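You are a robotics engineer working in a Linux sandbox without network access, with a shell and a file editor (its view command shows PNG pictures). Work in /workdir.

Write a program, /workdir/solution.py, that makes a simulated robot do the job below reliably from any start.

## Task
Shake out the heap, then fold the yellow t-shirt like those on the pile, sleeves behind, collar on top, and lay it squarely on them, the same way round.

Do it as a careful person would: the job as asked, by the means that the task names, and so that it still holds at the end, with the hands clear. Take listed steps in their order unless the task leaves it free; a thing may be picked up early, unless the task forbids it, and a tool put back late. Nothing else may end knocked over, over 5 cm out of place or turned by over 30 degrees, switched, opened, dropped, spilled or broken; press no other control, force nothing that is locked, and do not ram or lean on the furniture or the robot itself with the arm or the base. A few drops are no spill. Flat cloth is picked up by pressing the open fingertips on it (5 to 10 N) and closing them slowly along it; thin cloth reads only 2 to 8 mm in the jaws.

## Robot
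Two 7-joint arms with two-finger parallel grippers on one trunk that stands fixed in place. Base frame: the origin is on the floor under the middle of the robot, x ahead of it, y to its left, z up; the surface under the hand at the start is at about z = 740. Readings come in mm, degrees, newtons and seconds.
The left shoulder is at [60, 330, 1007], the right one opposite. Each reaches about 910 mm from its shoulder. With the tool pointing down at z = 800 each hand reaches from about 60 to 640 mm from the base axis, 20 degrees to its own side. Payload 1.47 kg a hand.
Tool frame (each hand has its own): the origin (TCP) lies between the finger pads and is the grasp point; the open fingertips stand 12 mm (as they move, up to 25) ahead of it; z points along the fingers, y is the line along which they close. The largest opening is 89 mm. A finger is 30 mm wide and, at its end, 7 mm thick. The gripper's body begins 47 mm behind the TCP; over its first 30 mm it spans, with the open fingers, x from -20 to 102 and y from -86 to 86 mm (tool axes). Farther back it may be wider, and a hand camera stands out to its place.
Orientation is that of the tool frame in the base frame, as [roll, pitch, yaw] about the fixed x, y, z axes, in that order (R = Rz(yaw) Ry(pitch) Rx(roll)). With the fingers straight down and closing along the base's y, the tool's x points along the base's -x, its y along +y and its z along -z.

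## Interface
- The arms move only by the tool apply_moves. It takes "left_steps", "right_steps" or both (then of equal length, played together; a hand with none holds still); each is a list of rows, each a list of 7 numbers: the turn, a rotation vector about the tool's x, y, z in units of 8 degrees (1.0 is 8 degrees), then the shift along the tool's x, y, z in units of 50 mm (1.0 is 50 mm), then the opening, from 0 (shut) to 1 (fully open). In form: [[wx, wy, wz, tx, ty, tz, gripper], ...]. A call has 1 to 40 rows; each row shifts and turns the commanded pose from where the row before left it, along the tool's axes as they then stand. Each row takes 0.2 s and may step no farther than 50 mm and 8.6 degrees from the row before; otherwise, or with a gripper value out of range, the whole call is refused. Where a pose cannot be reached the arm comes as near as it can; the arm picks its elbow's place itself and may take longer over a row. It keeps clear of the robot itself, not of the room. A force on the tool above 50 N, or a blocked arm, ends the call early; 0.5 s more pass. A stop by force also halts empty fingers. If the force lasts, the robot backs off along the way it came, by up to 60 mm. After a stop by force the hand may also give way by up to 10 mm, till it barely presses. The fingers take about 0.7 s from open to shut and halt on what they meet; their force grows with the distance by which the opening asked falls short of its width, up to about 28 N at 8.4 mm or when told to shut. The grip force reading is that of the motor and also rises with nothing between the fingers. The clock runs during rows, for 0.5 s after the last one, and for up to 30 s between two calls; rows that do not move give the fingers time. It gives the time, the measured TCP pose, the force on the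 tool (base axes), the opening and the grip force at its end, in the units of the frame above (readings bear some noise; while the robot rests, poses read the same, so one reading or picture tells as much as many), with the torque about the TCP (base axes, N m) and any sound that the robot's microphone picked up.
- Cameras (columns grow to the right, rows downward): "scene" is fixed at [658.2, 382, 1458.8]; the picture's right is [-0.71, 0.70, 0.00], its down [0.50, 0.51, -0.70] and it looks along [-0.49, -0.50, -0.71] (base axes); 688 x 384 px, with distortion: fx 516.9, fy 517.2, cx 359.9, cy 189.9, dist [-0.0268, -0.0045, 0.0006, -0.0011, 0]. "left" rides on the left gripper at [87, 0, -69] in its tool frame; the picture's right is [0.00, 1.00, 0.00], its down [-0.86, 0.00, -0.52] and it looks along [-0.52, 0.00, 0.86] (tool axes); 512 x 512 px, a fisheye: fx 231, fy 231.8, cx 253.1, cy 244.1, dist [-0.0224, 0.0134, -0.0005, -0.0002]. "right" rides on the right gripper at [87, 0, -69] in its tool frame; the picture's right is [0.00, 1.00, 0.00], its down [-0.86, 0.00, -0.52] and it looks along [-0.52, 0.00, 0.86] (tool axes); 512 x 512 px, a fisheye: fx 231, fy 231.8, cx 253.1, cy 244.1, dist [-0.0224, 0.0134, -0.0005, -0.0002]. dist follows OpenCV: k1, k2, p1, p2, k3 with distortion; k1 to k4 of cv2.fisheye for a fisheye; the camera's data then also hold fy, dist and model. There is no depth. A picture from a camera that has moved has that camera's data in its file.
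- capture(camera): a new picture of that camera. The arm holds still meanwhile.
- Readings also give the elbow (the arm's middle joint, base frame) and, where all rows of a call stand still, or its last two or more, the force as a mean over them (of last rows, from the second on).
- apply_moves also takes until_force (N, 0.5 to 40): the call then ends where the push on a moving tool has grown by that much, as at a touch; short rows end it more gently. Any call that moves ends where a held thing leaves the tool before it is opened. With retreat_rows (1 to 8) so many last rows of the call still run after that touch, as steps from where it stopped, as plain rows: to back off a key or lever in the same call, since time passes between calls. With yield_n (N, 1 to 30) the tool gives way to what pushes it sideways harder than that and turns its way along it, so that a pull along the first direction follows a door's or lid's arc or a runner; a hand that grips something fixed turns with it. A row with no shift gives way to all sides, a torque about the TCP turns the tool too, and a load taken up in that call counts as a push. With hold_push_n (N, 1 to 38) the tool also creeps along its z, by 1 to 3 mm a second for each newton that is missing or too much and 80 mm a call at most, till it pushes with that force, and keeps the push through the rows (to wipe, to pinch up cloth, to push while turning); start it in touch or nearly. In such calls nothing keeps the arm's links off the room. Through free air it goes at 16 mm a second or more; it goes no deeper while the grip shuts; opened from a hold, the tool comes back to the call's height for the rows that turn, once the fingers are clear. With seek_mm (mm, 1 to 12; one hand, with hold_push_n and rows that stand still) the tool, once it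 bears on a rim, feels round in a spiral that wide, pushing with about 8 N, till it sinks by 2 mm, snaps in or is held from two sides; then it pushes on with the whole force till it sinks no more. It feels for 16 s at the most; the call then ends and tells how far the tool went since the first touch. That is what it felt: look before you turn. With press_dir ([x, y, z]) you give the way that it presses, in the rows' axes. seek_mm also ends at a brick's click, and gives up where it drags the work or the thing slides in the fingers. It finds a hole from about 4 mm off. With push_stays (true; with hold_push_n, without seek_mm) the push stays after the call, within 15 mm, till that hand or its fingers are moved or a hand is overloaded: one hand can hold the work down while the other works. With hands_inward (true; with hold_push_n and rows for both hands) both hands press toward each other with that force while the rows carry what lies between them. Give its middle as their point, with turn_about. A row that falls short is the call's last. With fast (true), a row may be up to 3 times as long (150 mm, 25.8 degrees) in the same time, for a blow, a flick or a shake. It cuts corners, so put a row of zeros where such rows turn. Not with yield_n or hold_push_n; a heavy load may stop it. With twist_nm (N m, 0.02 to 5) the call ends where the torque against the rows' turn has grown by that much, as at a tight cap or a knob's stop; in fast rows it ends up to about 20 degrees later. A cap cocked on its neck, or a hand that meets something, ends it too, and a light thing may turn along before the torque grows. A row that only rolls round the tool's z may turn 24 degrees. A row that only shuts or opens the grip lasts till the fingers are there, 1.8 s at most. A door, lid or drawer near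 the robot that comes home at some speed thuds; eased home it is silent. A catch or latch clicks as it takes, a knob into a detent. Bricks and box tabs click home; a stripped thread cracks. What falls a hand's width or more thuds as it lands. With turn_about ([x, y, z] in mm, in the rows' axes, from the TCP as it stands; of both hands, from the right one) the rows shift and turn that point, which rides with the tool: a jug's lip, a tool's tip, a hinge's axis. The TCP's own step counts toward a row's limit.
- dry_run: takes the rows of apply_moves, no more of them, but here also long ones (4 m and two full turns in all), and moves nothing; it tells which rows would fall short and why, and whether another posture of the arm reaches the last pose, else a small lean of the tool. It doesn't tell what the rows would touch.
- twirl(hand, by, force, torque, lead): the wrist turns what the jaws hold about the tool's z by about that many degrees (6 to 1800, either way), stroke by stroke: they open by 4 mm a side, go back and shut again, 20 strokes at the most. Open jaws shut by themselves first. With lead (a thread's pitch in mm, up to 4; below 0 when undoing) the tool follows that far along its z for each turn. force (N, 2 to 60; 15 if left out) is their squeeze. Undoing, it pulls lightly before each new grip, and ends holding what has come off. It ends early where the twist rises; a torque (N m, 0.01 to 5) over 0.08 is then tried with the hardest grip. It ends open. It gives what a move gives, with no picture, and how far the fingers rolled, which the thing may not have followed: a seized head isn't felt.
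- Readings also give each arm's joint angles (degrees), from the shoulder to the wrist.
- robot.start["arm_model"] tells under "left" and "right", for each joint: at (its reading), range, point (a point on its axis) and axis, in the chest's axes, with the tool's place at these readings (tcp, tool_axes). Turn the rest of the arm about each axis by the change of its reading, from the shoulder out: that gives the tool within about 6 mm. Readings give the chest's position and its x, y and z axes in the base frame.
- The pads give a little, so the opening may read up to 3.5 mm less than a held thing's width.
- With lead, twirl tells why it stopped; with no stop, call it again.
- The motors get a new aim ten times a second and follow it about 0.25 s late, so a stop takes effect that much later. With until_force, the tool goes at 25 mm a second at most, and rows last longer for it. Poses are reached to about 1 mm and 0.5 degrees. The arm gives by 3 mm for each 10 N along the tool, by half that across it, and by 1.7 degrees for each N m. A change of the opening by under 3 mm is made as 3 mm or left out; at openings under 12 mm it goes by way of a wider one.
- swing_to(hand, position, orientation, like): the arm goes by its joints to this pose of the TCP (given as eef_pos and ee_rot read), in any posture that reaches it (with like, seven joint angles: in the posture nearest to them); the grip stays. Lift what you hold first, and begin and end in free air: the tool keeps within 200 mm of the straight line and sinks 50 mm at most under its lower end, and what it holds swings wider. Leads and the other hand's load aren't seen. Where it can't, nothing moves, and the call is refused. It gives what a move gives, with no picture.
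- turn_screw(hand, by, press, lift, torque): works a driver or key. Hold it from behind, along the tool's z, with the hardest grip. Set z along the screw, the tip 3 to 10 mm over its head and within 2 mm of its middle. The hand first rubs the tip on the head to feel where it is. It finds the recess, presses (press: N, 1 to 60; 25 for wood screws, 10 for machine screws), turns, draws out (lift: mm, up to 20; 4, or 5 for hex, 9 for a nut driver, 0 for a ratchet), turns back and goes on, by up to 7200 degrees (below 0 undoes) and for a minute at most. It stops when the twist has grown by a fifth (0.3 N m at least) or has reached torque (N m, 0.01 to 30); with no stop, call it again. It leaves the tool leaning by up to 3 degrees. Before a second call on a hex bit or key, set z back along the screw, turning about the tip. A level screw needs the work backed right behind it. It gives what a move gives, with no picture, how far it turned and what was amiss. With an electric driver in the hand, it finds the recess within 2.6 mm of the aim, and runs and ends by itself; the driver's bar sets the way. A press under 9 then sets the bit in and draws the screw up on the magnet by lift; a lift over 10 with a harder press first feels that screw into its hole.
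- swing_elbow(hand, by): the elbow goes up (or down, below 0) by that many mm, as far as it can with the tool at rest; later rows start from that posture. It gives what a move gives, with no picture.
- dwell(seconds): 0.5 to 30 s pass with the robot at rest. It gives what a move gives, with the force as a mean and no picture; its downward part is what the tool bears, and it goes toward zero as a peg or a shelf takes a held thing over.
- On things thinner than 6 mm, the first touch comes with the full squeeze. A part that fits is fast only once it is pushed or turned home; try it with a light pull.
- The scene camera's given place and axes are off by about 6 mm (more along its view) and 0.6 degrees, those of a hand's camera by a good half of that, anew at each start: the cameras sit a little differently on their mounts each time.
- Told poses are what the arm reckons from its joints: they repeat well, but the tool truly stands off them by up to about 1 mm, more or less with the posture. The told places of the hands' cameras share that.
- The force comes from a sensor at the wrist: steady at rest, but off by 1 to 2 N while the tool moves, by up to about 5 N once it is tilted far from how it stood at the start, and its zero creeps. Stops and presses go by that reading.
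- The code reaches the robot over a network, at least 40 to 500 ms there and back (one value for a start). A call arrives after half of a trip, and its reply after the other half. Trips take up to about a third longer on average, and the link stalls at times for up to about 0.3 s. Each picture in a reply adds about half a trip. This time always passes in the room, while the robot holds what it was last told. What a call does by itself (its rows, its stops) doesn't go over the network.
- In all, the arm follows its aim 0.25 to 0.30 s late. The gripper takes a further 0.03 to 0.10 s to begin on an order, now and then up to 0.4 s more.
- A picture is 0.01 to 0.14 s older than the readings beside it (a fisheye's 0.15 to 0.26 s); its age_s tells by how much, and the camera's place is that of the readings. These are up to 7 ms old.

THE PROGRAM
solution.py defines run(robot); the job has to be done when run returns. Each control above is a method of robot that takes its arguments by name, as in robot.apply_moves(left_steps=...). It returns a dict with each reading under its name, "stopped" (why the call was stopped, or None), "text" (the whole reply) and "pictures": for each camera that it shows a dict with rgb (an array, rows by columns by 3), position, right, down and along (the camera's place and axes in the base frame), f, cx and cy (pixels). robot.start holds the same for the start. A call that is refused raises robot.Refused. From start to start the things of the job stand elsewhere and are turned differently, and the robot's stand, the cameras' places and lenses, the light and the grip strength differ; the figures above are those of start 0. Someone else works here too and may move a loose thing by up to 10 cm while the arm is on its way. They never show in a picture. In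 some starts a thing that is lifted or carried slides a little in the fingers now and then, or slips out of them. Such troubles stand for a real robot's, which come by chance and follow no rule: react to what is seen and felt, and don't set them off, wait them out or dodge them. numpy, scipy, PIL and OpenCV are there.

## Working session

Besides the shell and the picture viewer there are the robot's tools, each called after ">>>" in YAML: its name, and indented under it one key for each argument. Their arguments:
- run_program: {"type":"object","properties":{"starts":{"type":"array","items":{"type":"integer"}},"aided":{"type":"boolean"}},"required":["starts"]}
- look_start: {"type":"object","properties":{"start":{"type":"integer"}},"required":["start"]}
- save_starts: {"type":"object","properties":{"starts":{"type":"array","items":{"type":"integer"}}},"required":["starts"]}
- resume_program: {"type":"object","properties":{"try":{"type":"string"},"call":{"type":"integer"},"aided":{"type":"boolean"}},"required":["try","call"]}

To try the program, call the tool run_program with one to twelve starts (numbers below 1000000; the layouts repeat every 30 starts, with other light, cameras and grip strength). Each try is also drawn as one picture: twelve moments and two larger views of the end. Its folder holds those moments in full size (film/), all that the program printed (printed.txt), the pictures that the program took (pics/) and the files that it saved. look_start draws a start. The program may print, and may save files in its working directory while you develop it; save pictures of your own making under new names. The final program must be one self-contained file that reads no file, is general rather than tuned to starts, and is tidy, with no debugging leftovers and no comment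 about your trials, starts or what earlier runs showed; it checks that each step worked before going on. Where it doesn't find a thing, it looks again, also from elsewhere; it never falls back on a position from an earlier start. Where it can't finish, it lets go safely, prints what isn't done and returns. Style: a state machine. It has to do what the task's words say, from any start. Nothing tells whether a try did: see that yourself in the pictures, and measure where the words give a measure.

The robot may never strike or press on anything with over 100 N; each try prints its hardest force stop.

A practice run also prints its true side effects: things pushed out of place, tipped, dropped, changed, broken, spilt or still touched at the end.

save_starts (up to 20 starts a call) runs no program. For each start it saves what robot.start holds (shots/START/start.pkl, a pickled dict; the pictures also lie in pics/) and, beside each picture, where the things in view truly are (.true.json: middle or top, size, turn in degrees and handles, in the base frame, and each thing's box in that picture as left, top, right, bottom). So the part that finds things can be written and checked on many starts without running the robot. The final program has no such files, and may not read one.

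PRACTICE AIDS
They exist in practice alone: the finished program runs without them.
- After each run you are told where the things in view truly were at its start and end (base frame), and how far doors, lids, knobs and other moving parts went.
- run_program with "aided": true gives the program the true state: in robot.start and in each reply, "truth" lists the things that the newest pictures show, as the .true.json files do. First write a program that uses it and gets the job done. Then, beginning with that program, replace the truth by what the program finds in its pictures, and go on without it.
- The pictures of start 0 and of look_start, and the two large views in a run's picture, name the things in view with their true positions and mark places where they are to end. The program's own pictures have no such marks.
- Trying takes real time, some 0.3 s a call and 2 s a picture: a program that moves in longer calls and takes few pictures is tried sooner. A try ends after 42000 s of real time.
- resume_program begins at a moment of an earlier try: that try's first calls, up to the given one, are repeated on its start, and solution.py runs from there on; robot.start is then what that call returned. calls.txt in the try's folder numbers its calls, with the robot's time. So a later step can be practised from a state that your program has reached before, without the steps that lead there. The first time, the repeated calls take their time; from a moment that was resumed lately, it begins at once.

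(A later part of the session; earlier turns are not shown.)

```bash
cd /workdir; cat tools/mock.py; cat tmp/m4.py; cat tmp/v5.py; cat tools/ov.py; cat tmp/w1.py; ls runs | tail -40
```

```text
import sys,pickle,json; sys.path.insert(0,'/workdir/src'); sys.path.insert(0,'/workdir/tools')
from dev import *; from show import load
piles={p[0]:p[1:] for p in json.load(open('/workdir/tmp/piles.json'))}
real=View.__init__
def init(s,p,height=TABLE+2):
    s.front=p.get('front')
    if 'polys' not in p: return real(s,p,height)
    s.xy=np.moveaxis(np.indices(s.SHAPE),0,-1)*s.CELL+s.ORIGIN; s.seen=np.ones(s.SHAPE,bool); s.rgb=np.ones(s.SHAPE+(3,),'f4')
    for P,c in p['polys']: cv2.fillPoly(s.rgb,[np.round((np.array(P)-s.ORIGIN)/s.CELL)[:,::-1].astype('i4')],c)
View.__init__=init
Layout.shows_front=lambda s: bool(s.region.view.front)
Y=(.7,.55,.2); G=(.3,.46,.32)
def folded(c,a):
    a=np.array(a); return c+np.array([(111,51),(92,0),(111,-51),(90,-92),(-111,-92),(-111,92),(90,92)])@np.array([a,left_of(a)])
def clipped(c,lo,hi):
    P=along(OUTLINE,2); P=P[(P[:,0]>lo)&(P[:,0]<hi)]; return c+P
def dstate(L,Rr,S=False):
    a,b=SLEEVE*(-1,1),(SLEEVE if S else HEM); P=along(OUTLINE,2); e=unit(b-a); n=left_of(e)*(1 if S else -1)
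    P=P[(P-a)@n>-1]; E=unit(L-Rr); N=-left_of(E)
    return Rr-15*E+((P-a)@e)[:,None]*E+((P-a)@n)[:,None]*N
class Mock:
    class Refused(Exception): pass
    def __init__(s,n,S=False):
        s.start=pickle.load(open(f'/workdir/shots/{n}/start.pkl','rb')); s.n=n; s.t=0; s.S=S
        s.A={h:Arm(s.start['arm_model'][h],np.array([0,0,1007])) for h in HANDS}
        s.q={h:np.array(s.start[h+'_joint angles']) for h in HANDS}; s.c={h:s.A[h].forward(s.q[h])[:2] for h in HANDS}; s.g={h:1 for h in HANDS}
        s.phase=0; s.job=None; s.low=1e9; s.released={}
    def reply(s):
        pass
        d=dict(clock=s.t,stopped=None,text='')
        for h in HANDS:
            p,R,P,_=s.A[h].forward(s.q[h])
            d.update({h+'_eef_pos':p,h+'_ee_rot':Rotation.from_matrix(R).as_euler('xyz',True),h+'_wrist_force':[0],h+'_finger_gap':max(3.5,89*s.g[h]),h+'_joint angles':s.q[h]})
        return d
    def swing_to(s,hand,position,orientation,like):
        s.q[hand]=np.array(like); s.c[hand]=s.A[hand].forward(s.q[hand])[:2]; s.t+=1.8; return s.reply()
    def apply_moves(s,fast=False,hold_push_n=None,until_force=None,**k):
        for h in HANDS:
            rows=k.get(h+'_steps'); 
            if not rows: continue
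            if until_force: rows=rows[:-1] or rows
            assert len(rows)<=40; n=len(rows); p,R=s.c[h]; m=3 if fast else 1; assert not(fast and hold_push_n)
            if hold_push_n: p=p-(0,0,4)
            for w in np.array(rows):
                assert np.linalg.norm(w[:3])*8<=8.6*m and np.linalg.norm(w[3:6])<=m and 0<=w[6]<=1,w
                if s.g[h]==0 and w[6]>0: s.released[h]=p[:2]
                p=p+R@w[3:6]*50; R=R@Rotation.from_rotvec(w[:3]*8,degrees=True).as_matrix(); s.q[h]=s.A[h].follow(s.q[h],p,R); s.g[h]=w[6]
                e=np.linalg.norm(s.A[h].forward(s.q[h])[0]-p)
                if e>1: log('   IK',h,e)
            s.c[h]=(p,R)
        s.t+=n*.2+.8; return s.reply()
    def capture(s,camera):
        R='/workdir/runs/'; x,y,hd=piles[s.n]; pile=(folded(np.array([x,y]),toward(hd)),G)
        edge=max((np.array([x,y])+e*115*toward(hd)+110*toward(hd+90))[1] for e in(1,-1)); c=np.clip(edge+235,75,100)
        fr=traceback.extract_stack(); names=[f.name for f in fr]
        def F(lo=-999,hi=999):
            P=along(OUTLINE,2); P=P[(P[:,0]>lo)&(P[:,0]<hi)]; return np.c_[HEM_X+420-P[:,1],c+P[:,0]]
        rect=lambda x0,x1,y0,y1:[(x0,y0),(x1,y0),(x1,y1),(x0,y1)]
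        T=(rect(223,523,362,612),(.9,.75,.5)); K=(rect(563,687,279,435),(.4,.4,.4)); sc=lambda *P,**k:dict(polys=[pile,T,K]+[(p,Y) for p in P],**k)
        if camera=='scene': p=None
        elif 'find_pile' in names: p=dict(polys=[pile])
        elif 'survey' in names:
            s.phase+=1
            if s.phase==1: p=load(R+'010_start%d/pics/005_left.png'%(12+s.n%2)) if os.path.exists(R+'010_start12/pics/005_left.png') else load(sorted(__import__('glob').glob(R+'010_start%d/pics/*_left.png'%(12+s.n%2)))[1])
            elif s.phase==2: p=sc(rect(250,515,c-168,c+168),rect(250,300,c-220,c+220))
            else: p=sc(F(),front=not(s.phase==3 and s.S))
        elif 'late' in names: p=sc(F(-95,95))
        elif 'turn_round' in names: p=sc(rect(242,578,-55,200),rect(200,560,170,260))
        elif 'fold_side' in names: s.sides=getattr(s,'sides',0)+1; p=sc(F(hi=95) if s.sides==1 else F(-95,95))
        elif 'swivel' in names or ('stack' in names and OPT['stack'] in('one','flank')): p=sc(folded(np.array([HEM_X+420-111,c]),(1,0)))
        elif 'stack' in names: p=sc(folded(np.array([410,80]),(-1,0)))
        else: p=dict(polys=[(pile[0],Y)])
        return dict(s.reply(),pictures={camera:p})
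if __name__=='__main__':
    o=eval('dict(%s)'%(sys.argv[2] if len(sys.argv)>2 else ''))
    go(Mock(int(sys.argv[1]),o.get('S')),**o)
import sys,io,contextlib,re; sys.path.insert(0,'tools'); sys.path.insert(0,'.')
from mock import *
import solution
BASE=dict(OPT)
for n in (eval(sys.argv[1]) if len(sys.argv)>1 else solution.V):
    OPT.clear(); OPT.update(BASE)
    with contextlib.redirect_stdout(io.StringIO()) as f: go(Mock(n%30,n%30 in (0,2,4,9,10,13,14,15,16,17,21,26,28,29)),solution.J,limit=400,**dict(solution.options(n),snap=0))
    t=f.getvalue(); print(n,t.splitlines()[-1][:200],re.findall(r't=([\d.]+)',t)[-1],*re.findall(r'MARGIN (\[.*?\])',t),*re.findall(r'MISHAP.*|IK.*',t)[:3])
import sys; sys.path.insert(0,'/workdir/tools')
from pics import *
b=sys.argv[1]; ims=[]; S=int(sys.argv[4]) if len(sys.argv)>4 else 250
def crop(f,S):
    im=cv2.imread(f); h=cv2.cvtColor(im,cv2.COLOR_BGR2HSV); m=ndimage.binary_opening((h[...,0]>14)&(h[...,0]<28)&(h[...,1]>175),iterations=2)
    l,k=ndimage.label(m)
    if not k: return cv2.resize(im,(S,S))
    m=l==1+np.argmax(np.bincount(l.ravel())[1:]); y,x=np.nonzero(m); R=int(max(np.ptp(y),np.ptp(x))*.6+14); cx,cy=(x.min()+x.max())//2,(y.min()+y.max())//2
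    im=cv2.copyMakeBorder(im,R,R,R,R,0)[cy:cy+2*R,cx:cx+2*R]; return cv2.resize(cv2.convertScaleAbs(im,alpha=1.5),(S,S),interpolation=cv2.INTER_CUBIC)
for n in eval(sys.argv[2]):
    C=caps(f'/workdir/runs/{b}_start{n}')
    i=[k for k,c in enumerate(C) if c[0]=='stack']
    if not i: continue
    row=[tile(C[i[0]-4 if 0 else i[0]-3],S,box=(190,710,-160,360)),tile(C[i[0]-1],S,box=(190,710,-160,360))]
    row+=[crop(c[2],S) for c in C[i[0]:] if c[1]=='scene'][:3]
    ins=[c for c in C if c[0]=='inspect' and c[1]!='scene']
    if ins:
        v=View(load(ins[-1][2]),PILE_TOP+14); y=v.shirt().centre
        T=json.loads(re.findall(r'TRUTH (.*)',open(f'/workdir/runs/{b}_start{n}/log.txt').read())[-1]); g=[t for t in T if 'green' in t['name']]
        P=[]
        if g: a=toward(g[0]['yaw']+90); P=[(np.array(g[0]['centre'][:2])+np.array([(1,1),(1,-1),(-1,-1),(-1,1)])*(114.5,94.5)@np.array([a,left_of(a)]),(255,0,0))]
        row.append(np.ascontiguousarray(draw(v,P,text=str(n),box=(y[0]-160,y[0]+160,y[1]-160,y[1]+160),size=S)))
    row=[cv2.resize(t,(S,S)) for t in row]; row+=[np.zeros((S,S,3),'u1')]*(6-len(row)); ims+=row
sheet(ims,6,'/workdir/tmp/%s.png'%sys.argv[3])
import sys; sys.path.insert(0,'/workdir/tools')
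from pics import *
b=sys.argv[1]; ns=eval(sys.argv[2]); N=int(sys.argv[3]) if len(sys.argv)>3 else 8; first=int(sys.argv[4]) if len(sys.argv)>4 else 1
ims=[]; S=2000//N
for n in ns:
    C=[c for c in caps(f'/workdir/runs/{b}_start{n}') if c[1]=='left'][first:]
    row=[cv2.resize(tile(c,S,box=(150,730,-180,400)),(S,S)) for c in C[:N]]
    row+= [np.zeros((S,S,3),'u1')]*(N-len(row)); ims+=row
sheet(ims,N,'/workdir/tmp/%s.png'%(sys.argv[5] if len(sys.argv)>5 else 'a'))
import sys; sys.path.insert(0,'/workdir/tools')
from pics import *
def widths(R,B,at):
    e=B.local(R.edge); top=e[:,0].max(); out=[]
    for v in at:
        s=e[np.abs(top-e[:,0]-v)<6][:,1]; out.append((int(s.max()),int(s.min())) if len(s) else None)
    return out
for b in sys.argv[1].split(','):
  for run in sorted(glob.glob(f'/workdir/runs/{b}_start*')):
    C=caps(run); i=[k for k,c in enumerate(C) if c[0]=='stack']; ins=[c for c in C if c[0]=='inspect' and c[1]=='right']
    if not ins: continue
    t=open(run+'/log.txt').read(); o=eval(t.splitlines()[0])
    R=View(load(C[i[0]-1][2]),TABLE+8).shirt(); B=Stack(R,np.array([1,0])); a=widths(R,B,(50,228,400))
    P=Stack(View(load(C[i[0]][2]),PILE_TOP-12).green()); Y=View(load(ins[0][2]),PILE_TOP+12).shirt(); D=Stack(Y,P.ahead); D.ahead=P.ahead; D.centre=P.centre
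    f=widths(Y,D,(50,120,200)); W=lambda a:[x[0]-x[1] if x else 0 for x in a]
    print(run[-11:],'strip',W(a),'final',W(f),f,{k:o.get(k) for k in('yaws','toes','edge','slack','stack_opening','sides')}.values().__repr__()[12:])
013_start33
013_start34
013_start36
013_start37
013_start38
013_start41
013_start44
013_start47
013_start48
013_start55
014_start31
014_start33
014_start35
014_start36
014_start37
014_start38
014_start41
014_start42
014_start48
014_start50
014_start53
014_start55
015_start31
015_start33
015_start35
015_start36
015_start37
015_start40
015_start41
015_start44
015_start48
015_start50
015_start51
015_start53
016_start10
016_start13
016_start17
016_start2
016_start21
016_start25
```

```bash
cd /workdir; ls runs/015_start*/ -d; ls runs/015_start40 runs/015_start40/pics; cat runs/015_start51/log.txt | cut -c1-220
```

```text
runs/015_start31/
runs/015_start33/
runs/015_start35/
runs/015_start36/
runs/015_start37/
runs/015_start40/
runs/015_start41/
runs/015_start44/
runs/015_start48/
runs/015_start50/
runs/015_start51/
runs/015_start53/
runs/015_start40:
calls.txt
film
film.png
log.txt
pics
printed.txt
solution.py

runs/015_start40/pics:
000_left.json
000_left.png
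000_right.json
000_right.png
000_scene.json
000_scene.png
004_right.json
004_right.png
006_left.json
006_left.png
019_left.json
019_left.png
031_left.json
031_left.png
042_left.json
042_left.png
053_left.json
053_left.png
063_left.json
063_left.png
071_left.json
071_left.png
072_right.json
072_right.png
{'trail': 25, 'taut': 3, 'lays': 2, 'far': 170, 'near': 120, 'lean': 35, 'over': 14, 'via': 65, 'landing': 10, 'opening': 0.36, 'creases': (90, 90), 'stack_opening': 0.75, 'stack_lean': 0, 'pile_trail': 20, 'top': 12, 'y
== start
1 sw0 t=3.8 l[401,230,1098] F[0,0,0] g88.8|r[420,-200,1124] F[0,0,0] g88.8 e[17,-317,1301] j[1,-18,15]   
2 sw0 t=8.2 l[390,110,1160] F[0,0,0] g88.8|r[420,-200,1124] F[0,0,0] g88.8 e[17,-317,1301] j[1,-18,15]   
3 cap right
     T [[469, 63, 741], [397, 54, 741], [341, 156, 741], [445, -19, 741], [306, 80, 745]] 0.21 851.0 C [[291, 102, 742], [461, -41, 744], [491, 7, 744], [342, 175, 748]]
== survey
4 ap1 t=9.7 l[390,110,1159] F[0,0,0] g32.0|r[420,-200,1124] F[0,0,0] g32.0 e[16,-317,1301] j[1,-18,15] m[194,98,72]  
5 cap left
     T [[469, 63, 741], [397, 54, 741], [341, 156, 741], [445, -19, 741], [306, 80, 745]] 0.21 851.0 C [[291, 102, 742], [461, -41, 744], [491, 7, 744], [342, 175, 748]]
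   box [382, 56] 45 [177, 234] fill 73
   fit 232 area 304 [85, 201, 258] front False hem False [[0, 0, 7, 8], [0, 0, 0, 0]] folds [([34, 138], 119), ([20, 9], 13)]
== shake_out
6 ap7 t=12.4 l[333,158,770] F[0,0,0] g32.0|r[451,-27,771] F[0,0,0] g32.0 e[214,-266,1253] j[16,24,22] m[100,100,21]  
7 ap8 t=14.7 l[335,142,768] F[0,1,7] g2.0|r[446,-13,767] F[0,-2,8] g2.3 e[216,-260,1250] j[18,26,22] m[74,150,22]  
8 ap10 t=17.3 l[481,239,1157] F[0,0,0] g2.0|r[480,-88,1156] F[1,0,0] g2.3 e[130,-298,1294] j[10,5,21] m[63,116,25]  
9 ap8 t=19.7 l[480,239,1157] F[0,0,0] g2.0|r[480,-89,1155] F[0,0,0] g2.3 e[130,-298,1295] j[11,5,21] m[210,112,74]  
10 ap16 t=23.5 l[481,318,1157] F[0,-2,0] g2.0|r[480,-168,1157] F[1,2,0] g2.3 e[96,-313,1302] j[5,-2,15] m[220,102,82]  
11 ap24 t=29.1 l[283,277,824] F[0,0,1] g2.0|r[280,-130,823] F[0,0,0] g2.3 e[-4,-323,1298] j[17,-20,28] m[283,90,15]  
12 ap2 t=30.2 l[284,277,838] F[0,0,1] g19.2|r[280,-130,837] F[0,0,0] g19.6 e[-17,-329,1295] j[17,-23,27] m[282,86,15]  
== survey
13 ap5 t=32.7 l[390,110,1160] F[0,0,0] g32.4|r[420,-199,1124] F[0,0,0] g31.6 e[19,-325,1302] j[7,-18,11] m[194,79,23]  
14 cap left
     T [[588, -77, 742], [589, 230, 748], [299, 303, 741], [282, -158, 741], [360, 65, 742]] 0.75 764.0 C [[277, -171, 751], [590, -77, 752], [589, 230, 748], [279, 302, 742]]
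   box [423, 76] 2 [343, 462] fill 71
   fit 832 area 1124 [170, 68, 270] front True hem True [[3, 5, 10, 10], [1, 6, 10, 10]] folds [([145, 177], 149), ([142, 180], 146)]
== spread
15 ap6 t=36.1 l[573,213,770] F[0,0,0] g32.4|r[576,-60,771] F[0,0,0] g31.6 e[266,-261,1210] j[15,37,15] m[46,96,64]  
16 ap8 t=38.3 l[561,213,767] F[2,0,6] g6.8|r[565,-60,767] F[2,0,7] g4.8 e[262,-263,1215] j[15,36,15] m[46,152,62]  
17 ap10 t=41.7 l[442,236,1251] F[0,0,0] g4.0|r[439,-36,1248] F[0,0,0] g2.9 e[152,-275,1285] j[20,11,23] m[48,128,58]  
18 ap32 t=49.6 l[264,212,774] F[0,0,2] g4.0|r[260,-63,773] F[0,0,0] g2.9 e[86,-290,1301] j[22,-1,32] m[47,115,7]  
19 ap4 t=52.2 l[234,212,788] F[0,0,1] g20.0|r[230,-63,786] F[0,0,0] g19.6 e[50,-303,1303] j[26,-8,33] m[43,110,7]  
== survey
20 ap6 t=54.9 l[390,109,1155] F[0,0,0] g32.0|r[418,-198,1120] F[0,0,0] g32.4 e[15,-311,1301] j[-3,-18,19] m[42,64,19]  
21 sw0 t=56.9 l[390,110,1160] F[0,0,0] g32.0|r[419,-198,1120] F[0,0,0] g32.4 e[15,-311,1301] j[-3,-18,18]   
22 cap left
     T [[249, -80, 755], [233, 220, 757], [526, 293, 744], [581, -124, 754], [656, 87, 743]] 0.91 768.0 C [[226, 217, 749], [240, -83, 752], [575, -131, 759], [561, 266, 749]]
   box [438, 65] 7 [442, 416] fill 75
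   fit 644 area 1379 [647, 91, 92] front False hem True [[7, 0, 3, 10], [8, 0, 10, 10]] folds [([193, 129], 29), ([213, 136], 32)]
== turn_round
23 ap6 t=60.3 l[241,203,770] F[0,0,3] g32.0|r[243,-65,767] F[0,0,2] g32.4 e[81,-290,1301] j[25,-2,31] m[103,74,8]  
24 ap8 t=62.5 l[254,203,768] F[-1,-1,6] g2.3|r[258,-64,767] F[-2,0,9] g4.8 e[91,-288,1300] j[23,0,30] m[112,123,8]  
25 ap13 t=66.0 l[570,104,1251] F[0,0,-1] g2.3|r[303,102,1250] F[0,0,-1] g3.2 e[144,-246,1280] j[25,16,50] m[29,66,11]  
   MARGIN [7, 127, 27] (4, 14, 8, [333, 219, 1350, 50], [282, 127, 1342, 48])  
26 ap14 t=70.5 l[547,-55,777] F[0,0,0] g2.3|r[274,-53,777] F[0,0,0] g3.2 e[98,-287,1299] j[11,1,41] m[7,127,27]  
27 ap4 t=72.1 l[547,-79,791] F[0,0,0] g19.2|r[274,-78,791] F[0,-1,0] g19.2 e[60,-296,1303] j[12,-7,40] m[105,119,24]  
28 ap5 t=74.3 l[390,113,1158] F[0,0,0] g32.4|r[420,-199,1123] F[0,0,0] g32.4 e[17,-317,1301] j[1,-18,16] m[58,88,26]  
29 sw0 t=75.4 l[390,110,1160] F[0,0,0] g32.4|r[420,-198,1123] F[0,0,0] g32.4 e[17,-317,1301] j[1,-18,16]   
30 cap left
     T [[256, -77, 745], [562, -76, 752], [586, 191, 741], [222, 118, 741], [416, 80, 744]] 0.6 792.0 C [[226, 154, 746], [256, -77, 745], [562, -76, 752], [600, 209, 752]]
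   box [405, 65] -2 [384, 300] fill 76
31 ap6 t=78.1 l[276,-66,771] F[0,0,0] g32.4|r[548,-55,769] F[0,0,0] g32.4 e[258,-269,1221] j[12,34,19] m[69,102,48]  
32 ap8 t=80.3 l[276,-54,767] F[0,-2,7] g6.4|r[550,-41,767] F[0,-2,8] g5.2 e[262,-263,1215] j[14,36,18] m[98,145,46]  
33 ap13 t=84.0 l[437,242,1252] F[0,-1,0] g4.0|r[441,-38,1250] F[0,0,0] g4.8 e[147,-272,1286] j[27,10,14] m[89,138,43]  
34 ap32 t=91.1 l[260,216,774] F[1,-1,1] g3.6|r[263,-64,774] F[0,0,0] g4.8 e[88,-291,1301] j[32,-1,21] m[125,114,8]  
35 ap4 t=92.7 l[232,216,788] F[0,-1,0] g19.6|r[233,-65,787] F[0,0,0] g20.0 e[57,-307,1304] j[35,-7,23] m[122,106,8]  
== survey
36 ap6 t=95.4 l[390,113,1155] F[0,0,0] g32.0|r[419,-199,1121] F[0,0,0] g32.0 e[34,-363,1302] j[36,-18,-13] m[119,33,18]  
37 sw0 t=96.9 l[390,113,1155] F[0,0,0] g32.4|r[420,-200,1125] F[0,0,0] g32.0 e[16,-317,1301] j[1,-18,15]   
38 cap left
     T [[238, 230, 743], [241, -80, 742], [575, -161, 747], [537, 225, 741], [656, 75, 742]] 0.96 764.0 C [[233, 230, 752], [241, -80, 742], [567, -169, 748], [599, 253, 744]]
   box [447, 61] -1 [427, 429] fill 78
   fit 917 area 1438 [671, 86, 92] front True hem True [[7, 0, 10, 5], [10, 10, 10, 0]] folds [([191, 147], 23), ([237, 130], 43)]
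== fold_sides
   crease 1 [90, 90]
39 ap7 t=99.9 l[621,178,767] F[1,-1,5] g32.4|r[257,158,770] F[0,0,0] g32.0 e[207,-194,1227] j[34,34,36] m[61,100,55]  
40 ap8 t=102.2 l[623,165,767] F[0,1,8] g4.8|r[258,147,767] F[0,1,6] g2.9 e[205,-201,1233] j[32,32,36] m[92,212,64]  
41 ap18 t=107.3 l[622,191,767] F[0,0,-1] g4.4|r[255,171,766] F[0,-1,2] g2.9 e[190,-80,1104] j[57,62,30] m[54,173,56]  
42 ap3 t=109.5 l[621,213,780] F[1,0,-1] g19.6|r[254,194,780] F[0,-1,0] g19.6 e[178,-70,1090] j[60,65,30] m[75,335,54]  
43 ap6 t=112.2 l[391,110,1156] F[0,0,0] g31.6|r[421,-200,1124] F[0,0,0] g32.0 e[20,-320,1302] j[3,-17,14] m[49,89,61]  
44 sw0 t=114.2 l[390,110,1159] F[0,0,0] g31.6|r[421,-200,1124] F[0,0,0] g32.0 e[20,-320,1302] j[3,-17,14]   
45 cap left
     T [[239, 111, 746], [235, -73, 749], [570, -153, 750], [585, 60, 741], [659, 84, 742]] 0.76 763.0 C [[234, 165, 749], [235, -73, 749], [570, -153, 750], [637, 186, 742]]
   box [437, 50] -12 [448, 344] fill 74
   fit 524 area 1148 [673, 93, 91] front True hem False [[2, 0, 0, 1], [10, 10, 10, 0]] folds [([98, 83], 3), ([236, 133], 43)]
   crease -1 [90, 90]
46 ap7 t=116.6 l[255,-8,770] F[0,0,0] g31.6|r[632,-2,767] F[-1,0,7] g32.0 e[302,-227,1145] j[20,52,14] m[117,101,35]  
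47 ap8 t=118.8 l[256,3,767] F[0,-2,7] g2.3|r[633,11,767] F[0,-2,8] g5.2 e[303,-219,1138] j[22,54,14] m[135,188,33]  
48 ap18 t=123.9 l[255,-22,766] F[0,-1,2] g2.3|r[635,-16,765] F[0,1,2] g3.2 e[320,-334,1151] j[-8,53,36] m[95,80,31]  
49 ap3 t=125.3 l[255,-44,780] F[0,-1,2] g19.2|r[635,-38,778] F[0,0,0] g19.2 e[313,-347,1163] j[-11,50,37] m[122,67,66]  
50 ap5 t=127.7 l[392,110,1155] F[0,0,0] g31.6|r[422,-200,1120] F[0,0,0] g32.0 e[8,-269,1294] j[-27,-23,36] m[91,55,69]  
51 sw0 t=129.8 l[392,110,1155] F[0,0,0] g31.6|r[420,-200,1125] F[0,0,0] g32.0 e[16,-316,1301] j[0,-18,16]   
52 cap left
     T [[244, 96, 742], [245, 53, 742], [581, 94, 744], [586, 47, 741], [659, 78, 742]] 0.51 770.0 C [[234, 156, 749], [233, -16, 748], [652, -10, 746], [646, 174, 753]]
   box [447, 82] 1 [436, 191] fill 94
   fit 147 area 783 [670, 80, 90] front True hem False [[3, 0, 0, 2], [2, 0, 0, 2]] folds [([98, 83], 4), ([89, 91], 1)]
== stack
53 cap right
     T [[244, 96, 742], [245, 53, 742], [581, 94, 744], [586, 47, 741], [659, 78, 742]] 0.51 770.0 C [[234, 156, 749], [233, -16, 748], [652, -10, 746], [646, 174, 753]]
   MARGIN [-2, 102, 37] (6, 9, 10, [440, 124, 877, 26], [441, 90, 848, 20])  
54 ap6 t=133.5 l[438,166,768] F[0,0,-1] g66.8|r[442,13,772] F[0,-1,0] g66.8 e[246,-224,1214] j[23,37,28] m[-2,102,37]  
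   MARGIN [-2, 190, 39] (1, 9, 10, [440, 124, 877, 26], [441, 90, 848, 20])  
55 ap11 t=142.7 l[442,165,769] F[-1,0,9] g4.8|r[445,12,770] F[-1,-1,8] g6.8 e[247,-224,1213] j[23,37,27] m[-2,190,39]  
   MARGIN [9, 133, 38] (1, 9, 9, [443, 135, 897, 26], [443, 112, 840, 26])  
56 ap8 t=145.1 l[440,170,977] F[1,0,-2] g4.8|r[445,4,982] F[0,0,0] g4.0 e[158,-281,1284] j[10,13,37] m[9,133,38]  
snap
57 cap scene
     T [[425, 145, 773], [409, 49, 780], [456, 87, 821], [444, 75, 800], [464, 69, 761]] 0.12 990.0 C [[382, 9, 790], [490, -15, 781], [499, 161, 788], [395, 165, 791]]
58 ap12 t=149.1 l[493,-220,1023] F[1,0,-2] g4.8|r[554,-375,1030] F[0,0,0] g3.6 e[118,-334,1299] j[-15,1,13] m[18,80,43]  
snap
59 cap scene
     T [[491, -246, 819], [511, -345, 825], [539, -291, 868], [531, -309, 846], [560, -305, 808]] 0.13 1036.0 C [[454, -239, 837], [493, -386, 837], [605, -379, 829], [553, -205, 835]]
   MARGIN [3, 31, 10] (15, 9, 10, [290, -353, 921, 26], [306, -390, 892, 20])  
60 ap15 t=152.9 l[278,-315,813] F[3,0,3] g4.8|r[334,-462,816] F[1,0,3] g4.0 e[15,-285,1298] j[-34,-22,13] m[3,31,10]  
   MARGIN [3, 25, 9] (2, 9, 10, [285, -355, 928, 26], [300, -392, 899, 20])  
61 ap3 t=155.9 l[264,-322,825] F[0,0,-1] g26.8|r[323,-467,828] F[0,-1,0] g26.8 e[-9,-280,1292] j[-31,-26,9] m[3,25,9]  
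== inspect
   MARGIN [6, 37, 19] (1, 9, 9, [286, -331, 966, 26], [302, -357, 917, 26])  
   MARGIN [6, 37, 19] (1, 9, 9, [286, -331, 966, 26], [302, -357, 917, 26])  
62 ap7 t=158.7 l[389,109,1156] F[0,0,0] g32.8|r[419,-201,1120] F[0,0,0] g32.8 e[4,-243,1286] j[-37,-27,43] m[6,37,19]  
63 sw0 t=160.2 l[389,109,1156] F[0,0,0] g32.8|r[420,-200,1125] F[0,0,0] g32.8 e[17,-317,1301] j[1,-18,15]   
64 sw0 t=162.3 l[390,110,1160] F[0,0,0] g32.8|r[420,-200,1125] F[0,0,0] g32.8 e[16,-317,1301] j[1,-18,15]   
65 cap right
     T [[443, -256, 785], [462, -373, 785], [436, -338, 810], [460, -343, 788], [497, -340, 783]] 0.3 822.0 C [[267, -330, 799], [326, -489, 795], [511, -427, 770], [435, -233, 810]]
   RESULT off [-7, -7] turn 6 size [242, 208] pile [221, 184]
TRUTH [{"name": "yellow t-shirt", "centre": [384.0, -365.0, 796.0], "corners": [[267.0, -330.0, 799.0], [326.0, -489.0, 795.0], [511.0, -427.0, 770.0], [435.0, -233.0, 810.0]], "top_z": 822.0, "own_corners": [[443.0, -25
66 cap scene
     T [[443, -256, 785], [462, -373, 785], [436, -338, 810], [460, -343, 788], [497, -340, 783]] 0.3 822.0 C [[267, -330, 799], [326, -489, 795], [511, -427, 770], [435, -233, 810]]
67 ap3 t=163.9 l[390,110,1160] F[0,0,0] g32.8|r[315,-364,1033] F[0,0,0] g32.8 e[-26,-324,1292] j[-5,-27,-2] m[246,87,51]  
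68 cap right
     T [[443, -256, 785], [462, -373, 785], [436, -338, 810], [460, -343, 788], [497, -340, 783]] 0.3 822.0 C [[267, -330, 799], [326, -489, 795], [511, -427, 770], [435, -233, 810]]
```

```bash
cd /workdir; python tmp/v5.py 015 "(31,33,35,37,41,44,48,51,53)" a 220; cat tools/pics.py tools/show.py; grep -h TRUTH runs/015_start51/log.txt
```

```text
"""pictures by call number of a dev run"""
import sys,glob,json,re; sys.path.insert(0,'/workdir/tools')
from show import *
from vision import *
def caps(run):
    """list of (state, camera, file) for each capture"""
    import os
    f=run+'/log.txt' if os.path.exists(run+'/log.txt') else run+'/printed.txt'
    files=[x for x in sorted(glob.glob(run+'/pics/*.png')) if '/000_' not in x]; out=[]; st=''
    for l in open(f):
        if l.startswith('== '): st=l[3:].strip()
        m=re.match(r'(\d+) cap (\w+)',l)
        if m and len(out)<len(files): out.append((st,'snap' if prev=='snap' and m[2]!='scene' else m[2],files[len(out)],int(m[1])))
        prev=l.strip()
    return out
def tile(c,size=400,box=(130,770,-200,440),crop=None):
    st,cam,f,n=c; p=load(f); label='%s:%d %s'%(f.split('/')[-3].split('start')[-1],n,st)
    if cam=='snap' and not crop: crop=(0,0,512,512)
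    if cam=='scene' or crop:
        im=p['rgb'][:,:,::-1]
        im=im[:,152:536] if crop is None else im[crop[1]:crop[3],crop[0]:crop[2]]
        im=cv2.resize(im,(int(size*(box[3]-box[2])/(box[1]-box[0])),size),interpolation=cv2.INTER_CUBIC); cv2.putText(im,label,(30,size-6),0,.45,(255,0,255),1,cv2.LINE_AA); return im
    return np.ascontiguousarray(draw(View(p),text=label,box=box,size=size))
import sys; sys.path.insert(0,'/workdir/src'); sys.path.insert(0,'/workdir/tools')
import numpy as np, cv2, json
def load(f):
    p=json.load(open(f[:-4]+'.json')); p['rgb']=cv2.imread(f)[:,:,::-1].copy(); return p
def draw(view,polys=(),pts=(),text='',box=(130,770,-200,440),size=480):
    im=np.clip(view.rgb*200,0,255).astype('u1')*view.seen[...,None]
    k=size/(box[1]-box[0]); W=int((box[3]-box[2])*k)
    def px(p): p=np.asarray(p,float); return np.stack([(box[3]-p[...,1])*k,(box[1]-p[...,0])*k],-1)
    c,r=np.meshgrid(np.arange(W),np.arange(size))
    X=box[1]-r/k; Y=box[3]-c/k
    im=cv2.remap(im,((Y-view.ORIGIN[1])/view.CELL).astype('f4'),((X-view.ORIGIN[0])/view.CELL).astype('f4'),cv2.INTER_CUBIC)
    for x in range(200,800,100):
        r=int((box[1]-x)*k)
        if 0<=r<size: im[r,::8]=(0,255,255); cv2.putText(im,str(x),(2,r-2),0,.35,(0,255,255),1)
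    for y in range(-500,500,100):
        c=int((box[3]-y)*k)
        if 0<=c<W: im[::8,c]=(0,255,255); cv2.putText(im,str(y),(c+2,10),0,.35,(0,255,255),1)
    for p,col in polys: cv2.polylines(im,[np.round(px(p)*8).astype('i4')],True,col,1,cv2.LINE_AA,3)
    for p,col in pts: cv2.circle(im,tuple(np.round(px(p)).astype(int).tolist()),3,col,-1)
    for i,t in enumerate(text.split('\n')[::-1]): cv2.putText(im,t,(30,size-6-14*i),0,.45,(255,0,255),1,cv2.LINE_AA)
    return im[:,:,::-1]
def sheet(ims,n,out='/workdir/tmp/a.png'):
    ims=list(ims); z=np.zeros_like(ims[0]); ims+=[z]*(-len(ims)%n)
    cv2.imwrite(out,np.vstack([np.hstack(ims[i:i+n]) for i in range(0,len(ims),n)]))
TRUTH [{"name": "yellow t-shirt", "centre": [384.0, -365.0, 796.0], "corners": [[267.0, -330.0, 799.0], [326.0, -489.0, 795.0], [511.0, -427.0, 770.0], [435.0, -233.0, 810.0]], "top_z": 822.0, "own_corners": [[443.0, -256.0, 785.0], [462.0, -373.0, 785.0], [436.0, -338.0, 810.0], [460.0, -343.0, 788.0]], "lies_open": 0.3, "neck": [497.0, -340.0, 783.0]}, {"name": "folded green t-shirt", "centre": [388.0, -359.0, 771.0], "size": [189.0, 229.0, 21.0], "yaw": -68.0, "tilt": 0, "foot_top_z": [761.0, 782.0]}, {"name": "folded blue t-shirt", "centre": [397.0, -351.0, 750.0], "size": [189.0, 229.0, 21.0], "yaw": -71.0, "tilt": 0, "foot_top_z": [738.0, 762.0]}]
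```

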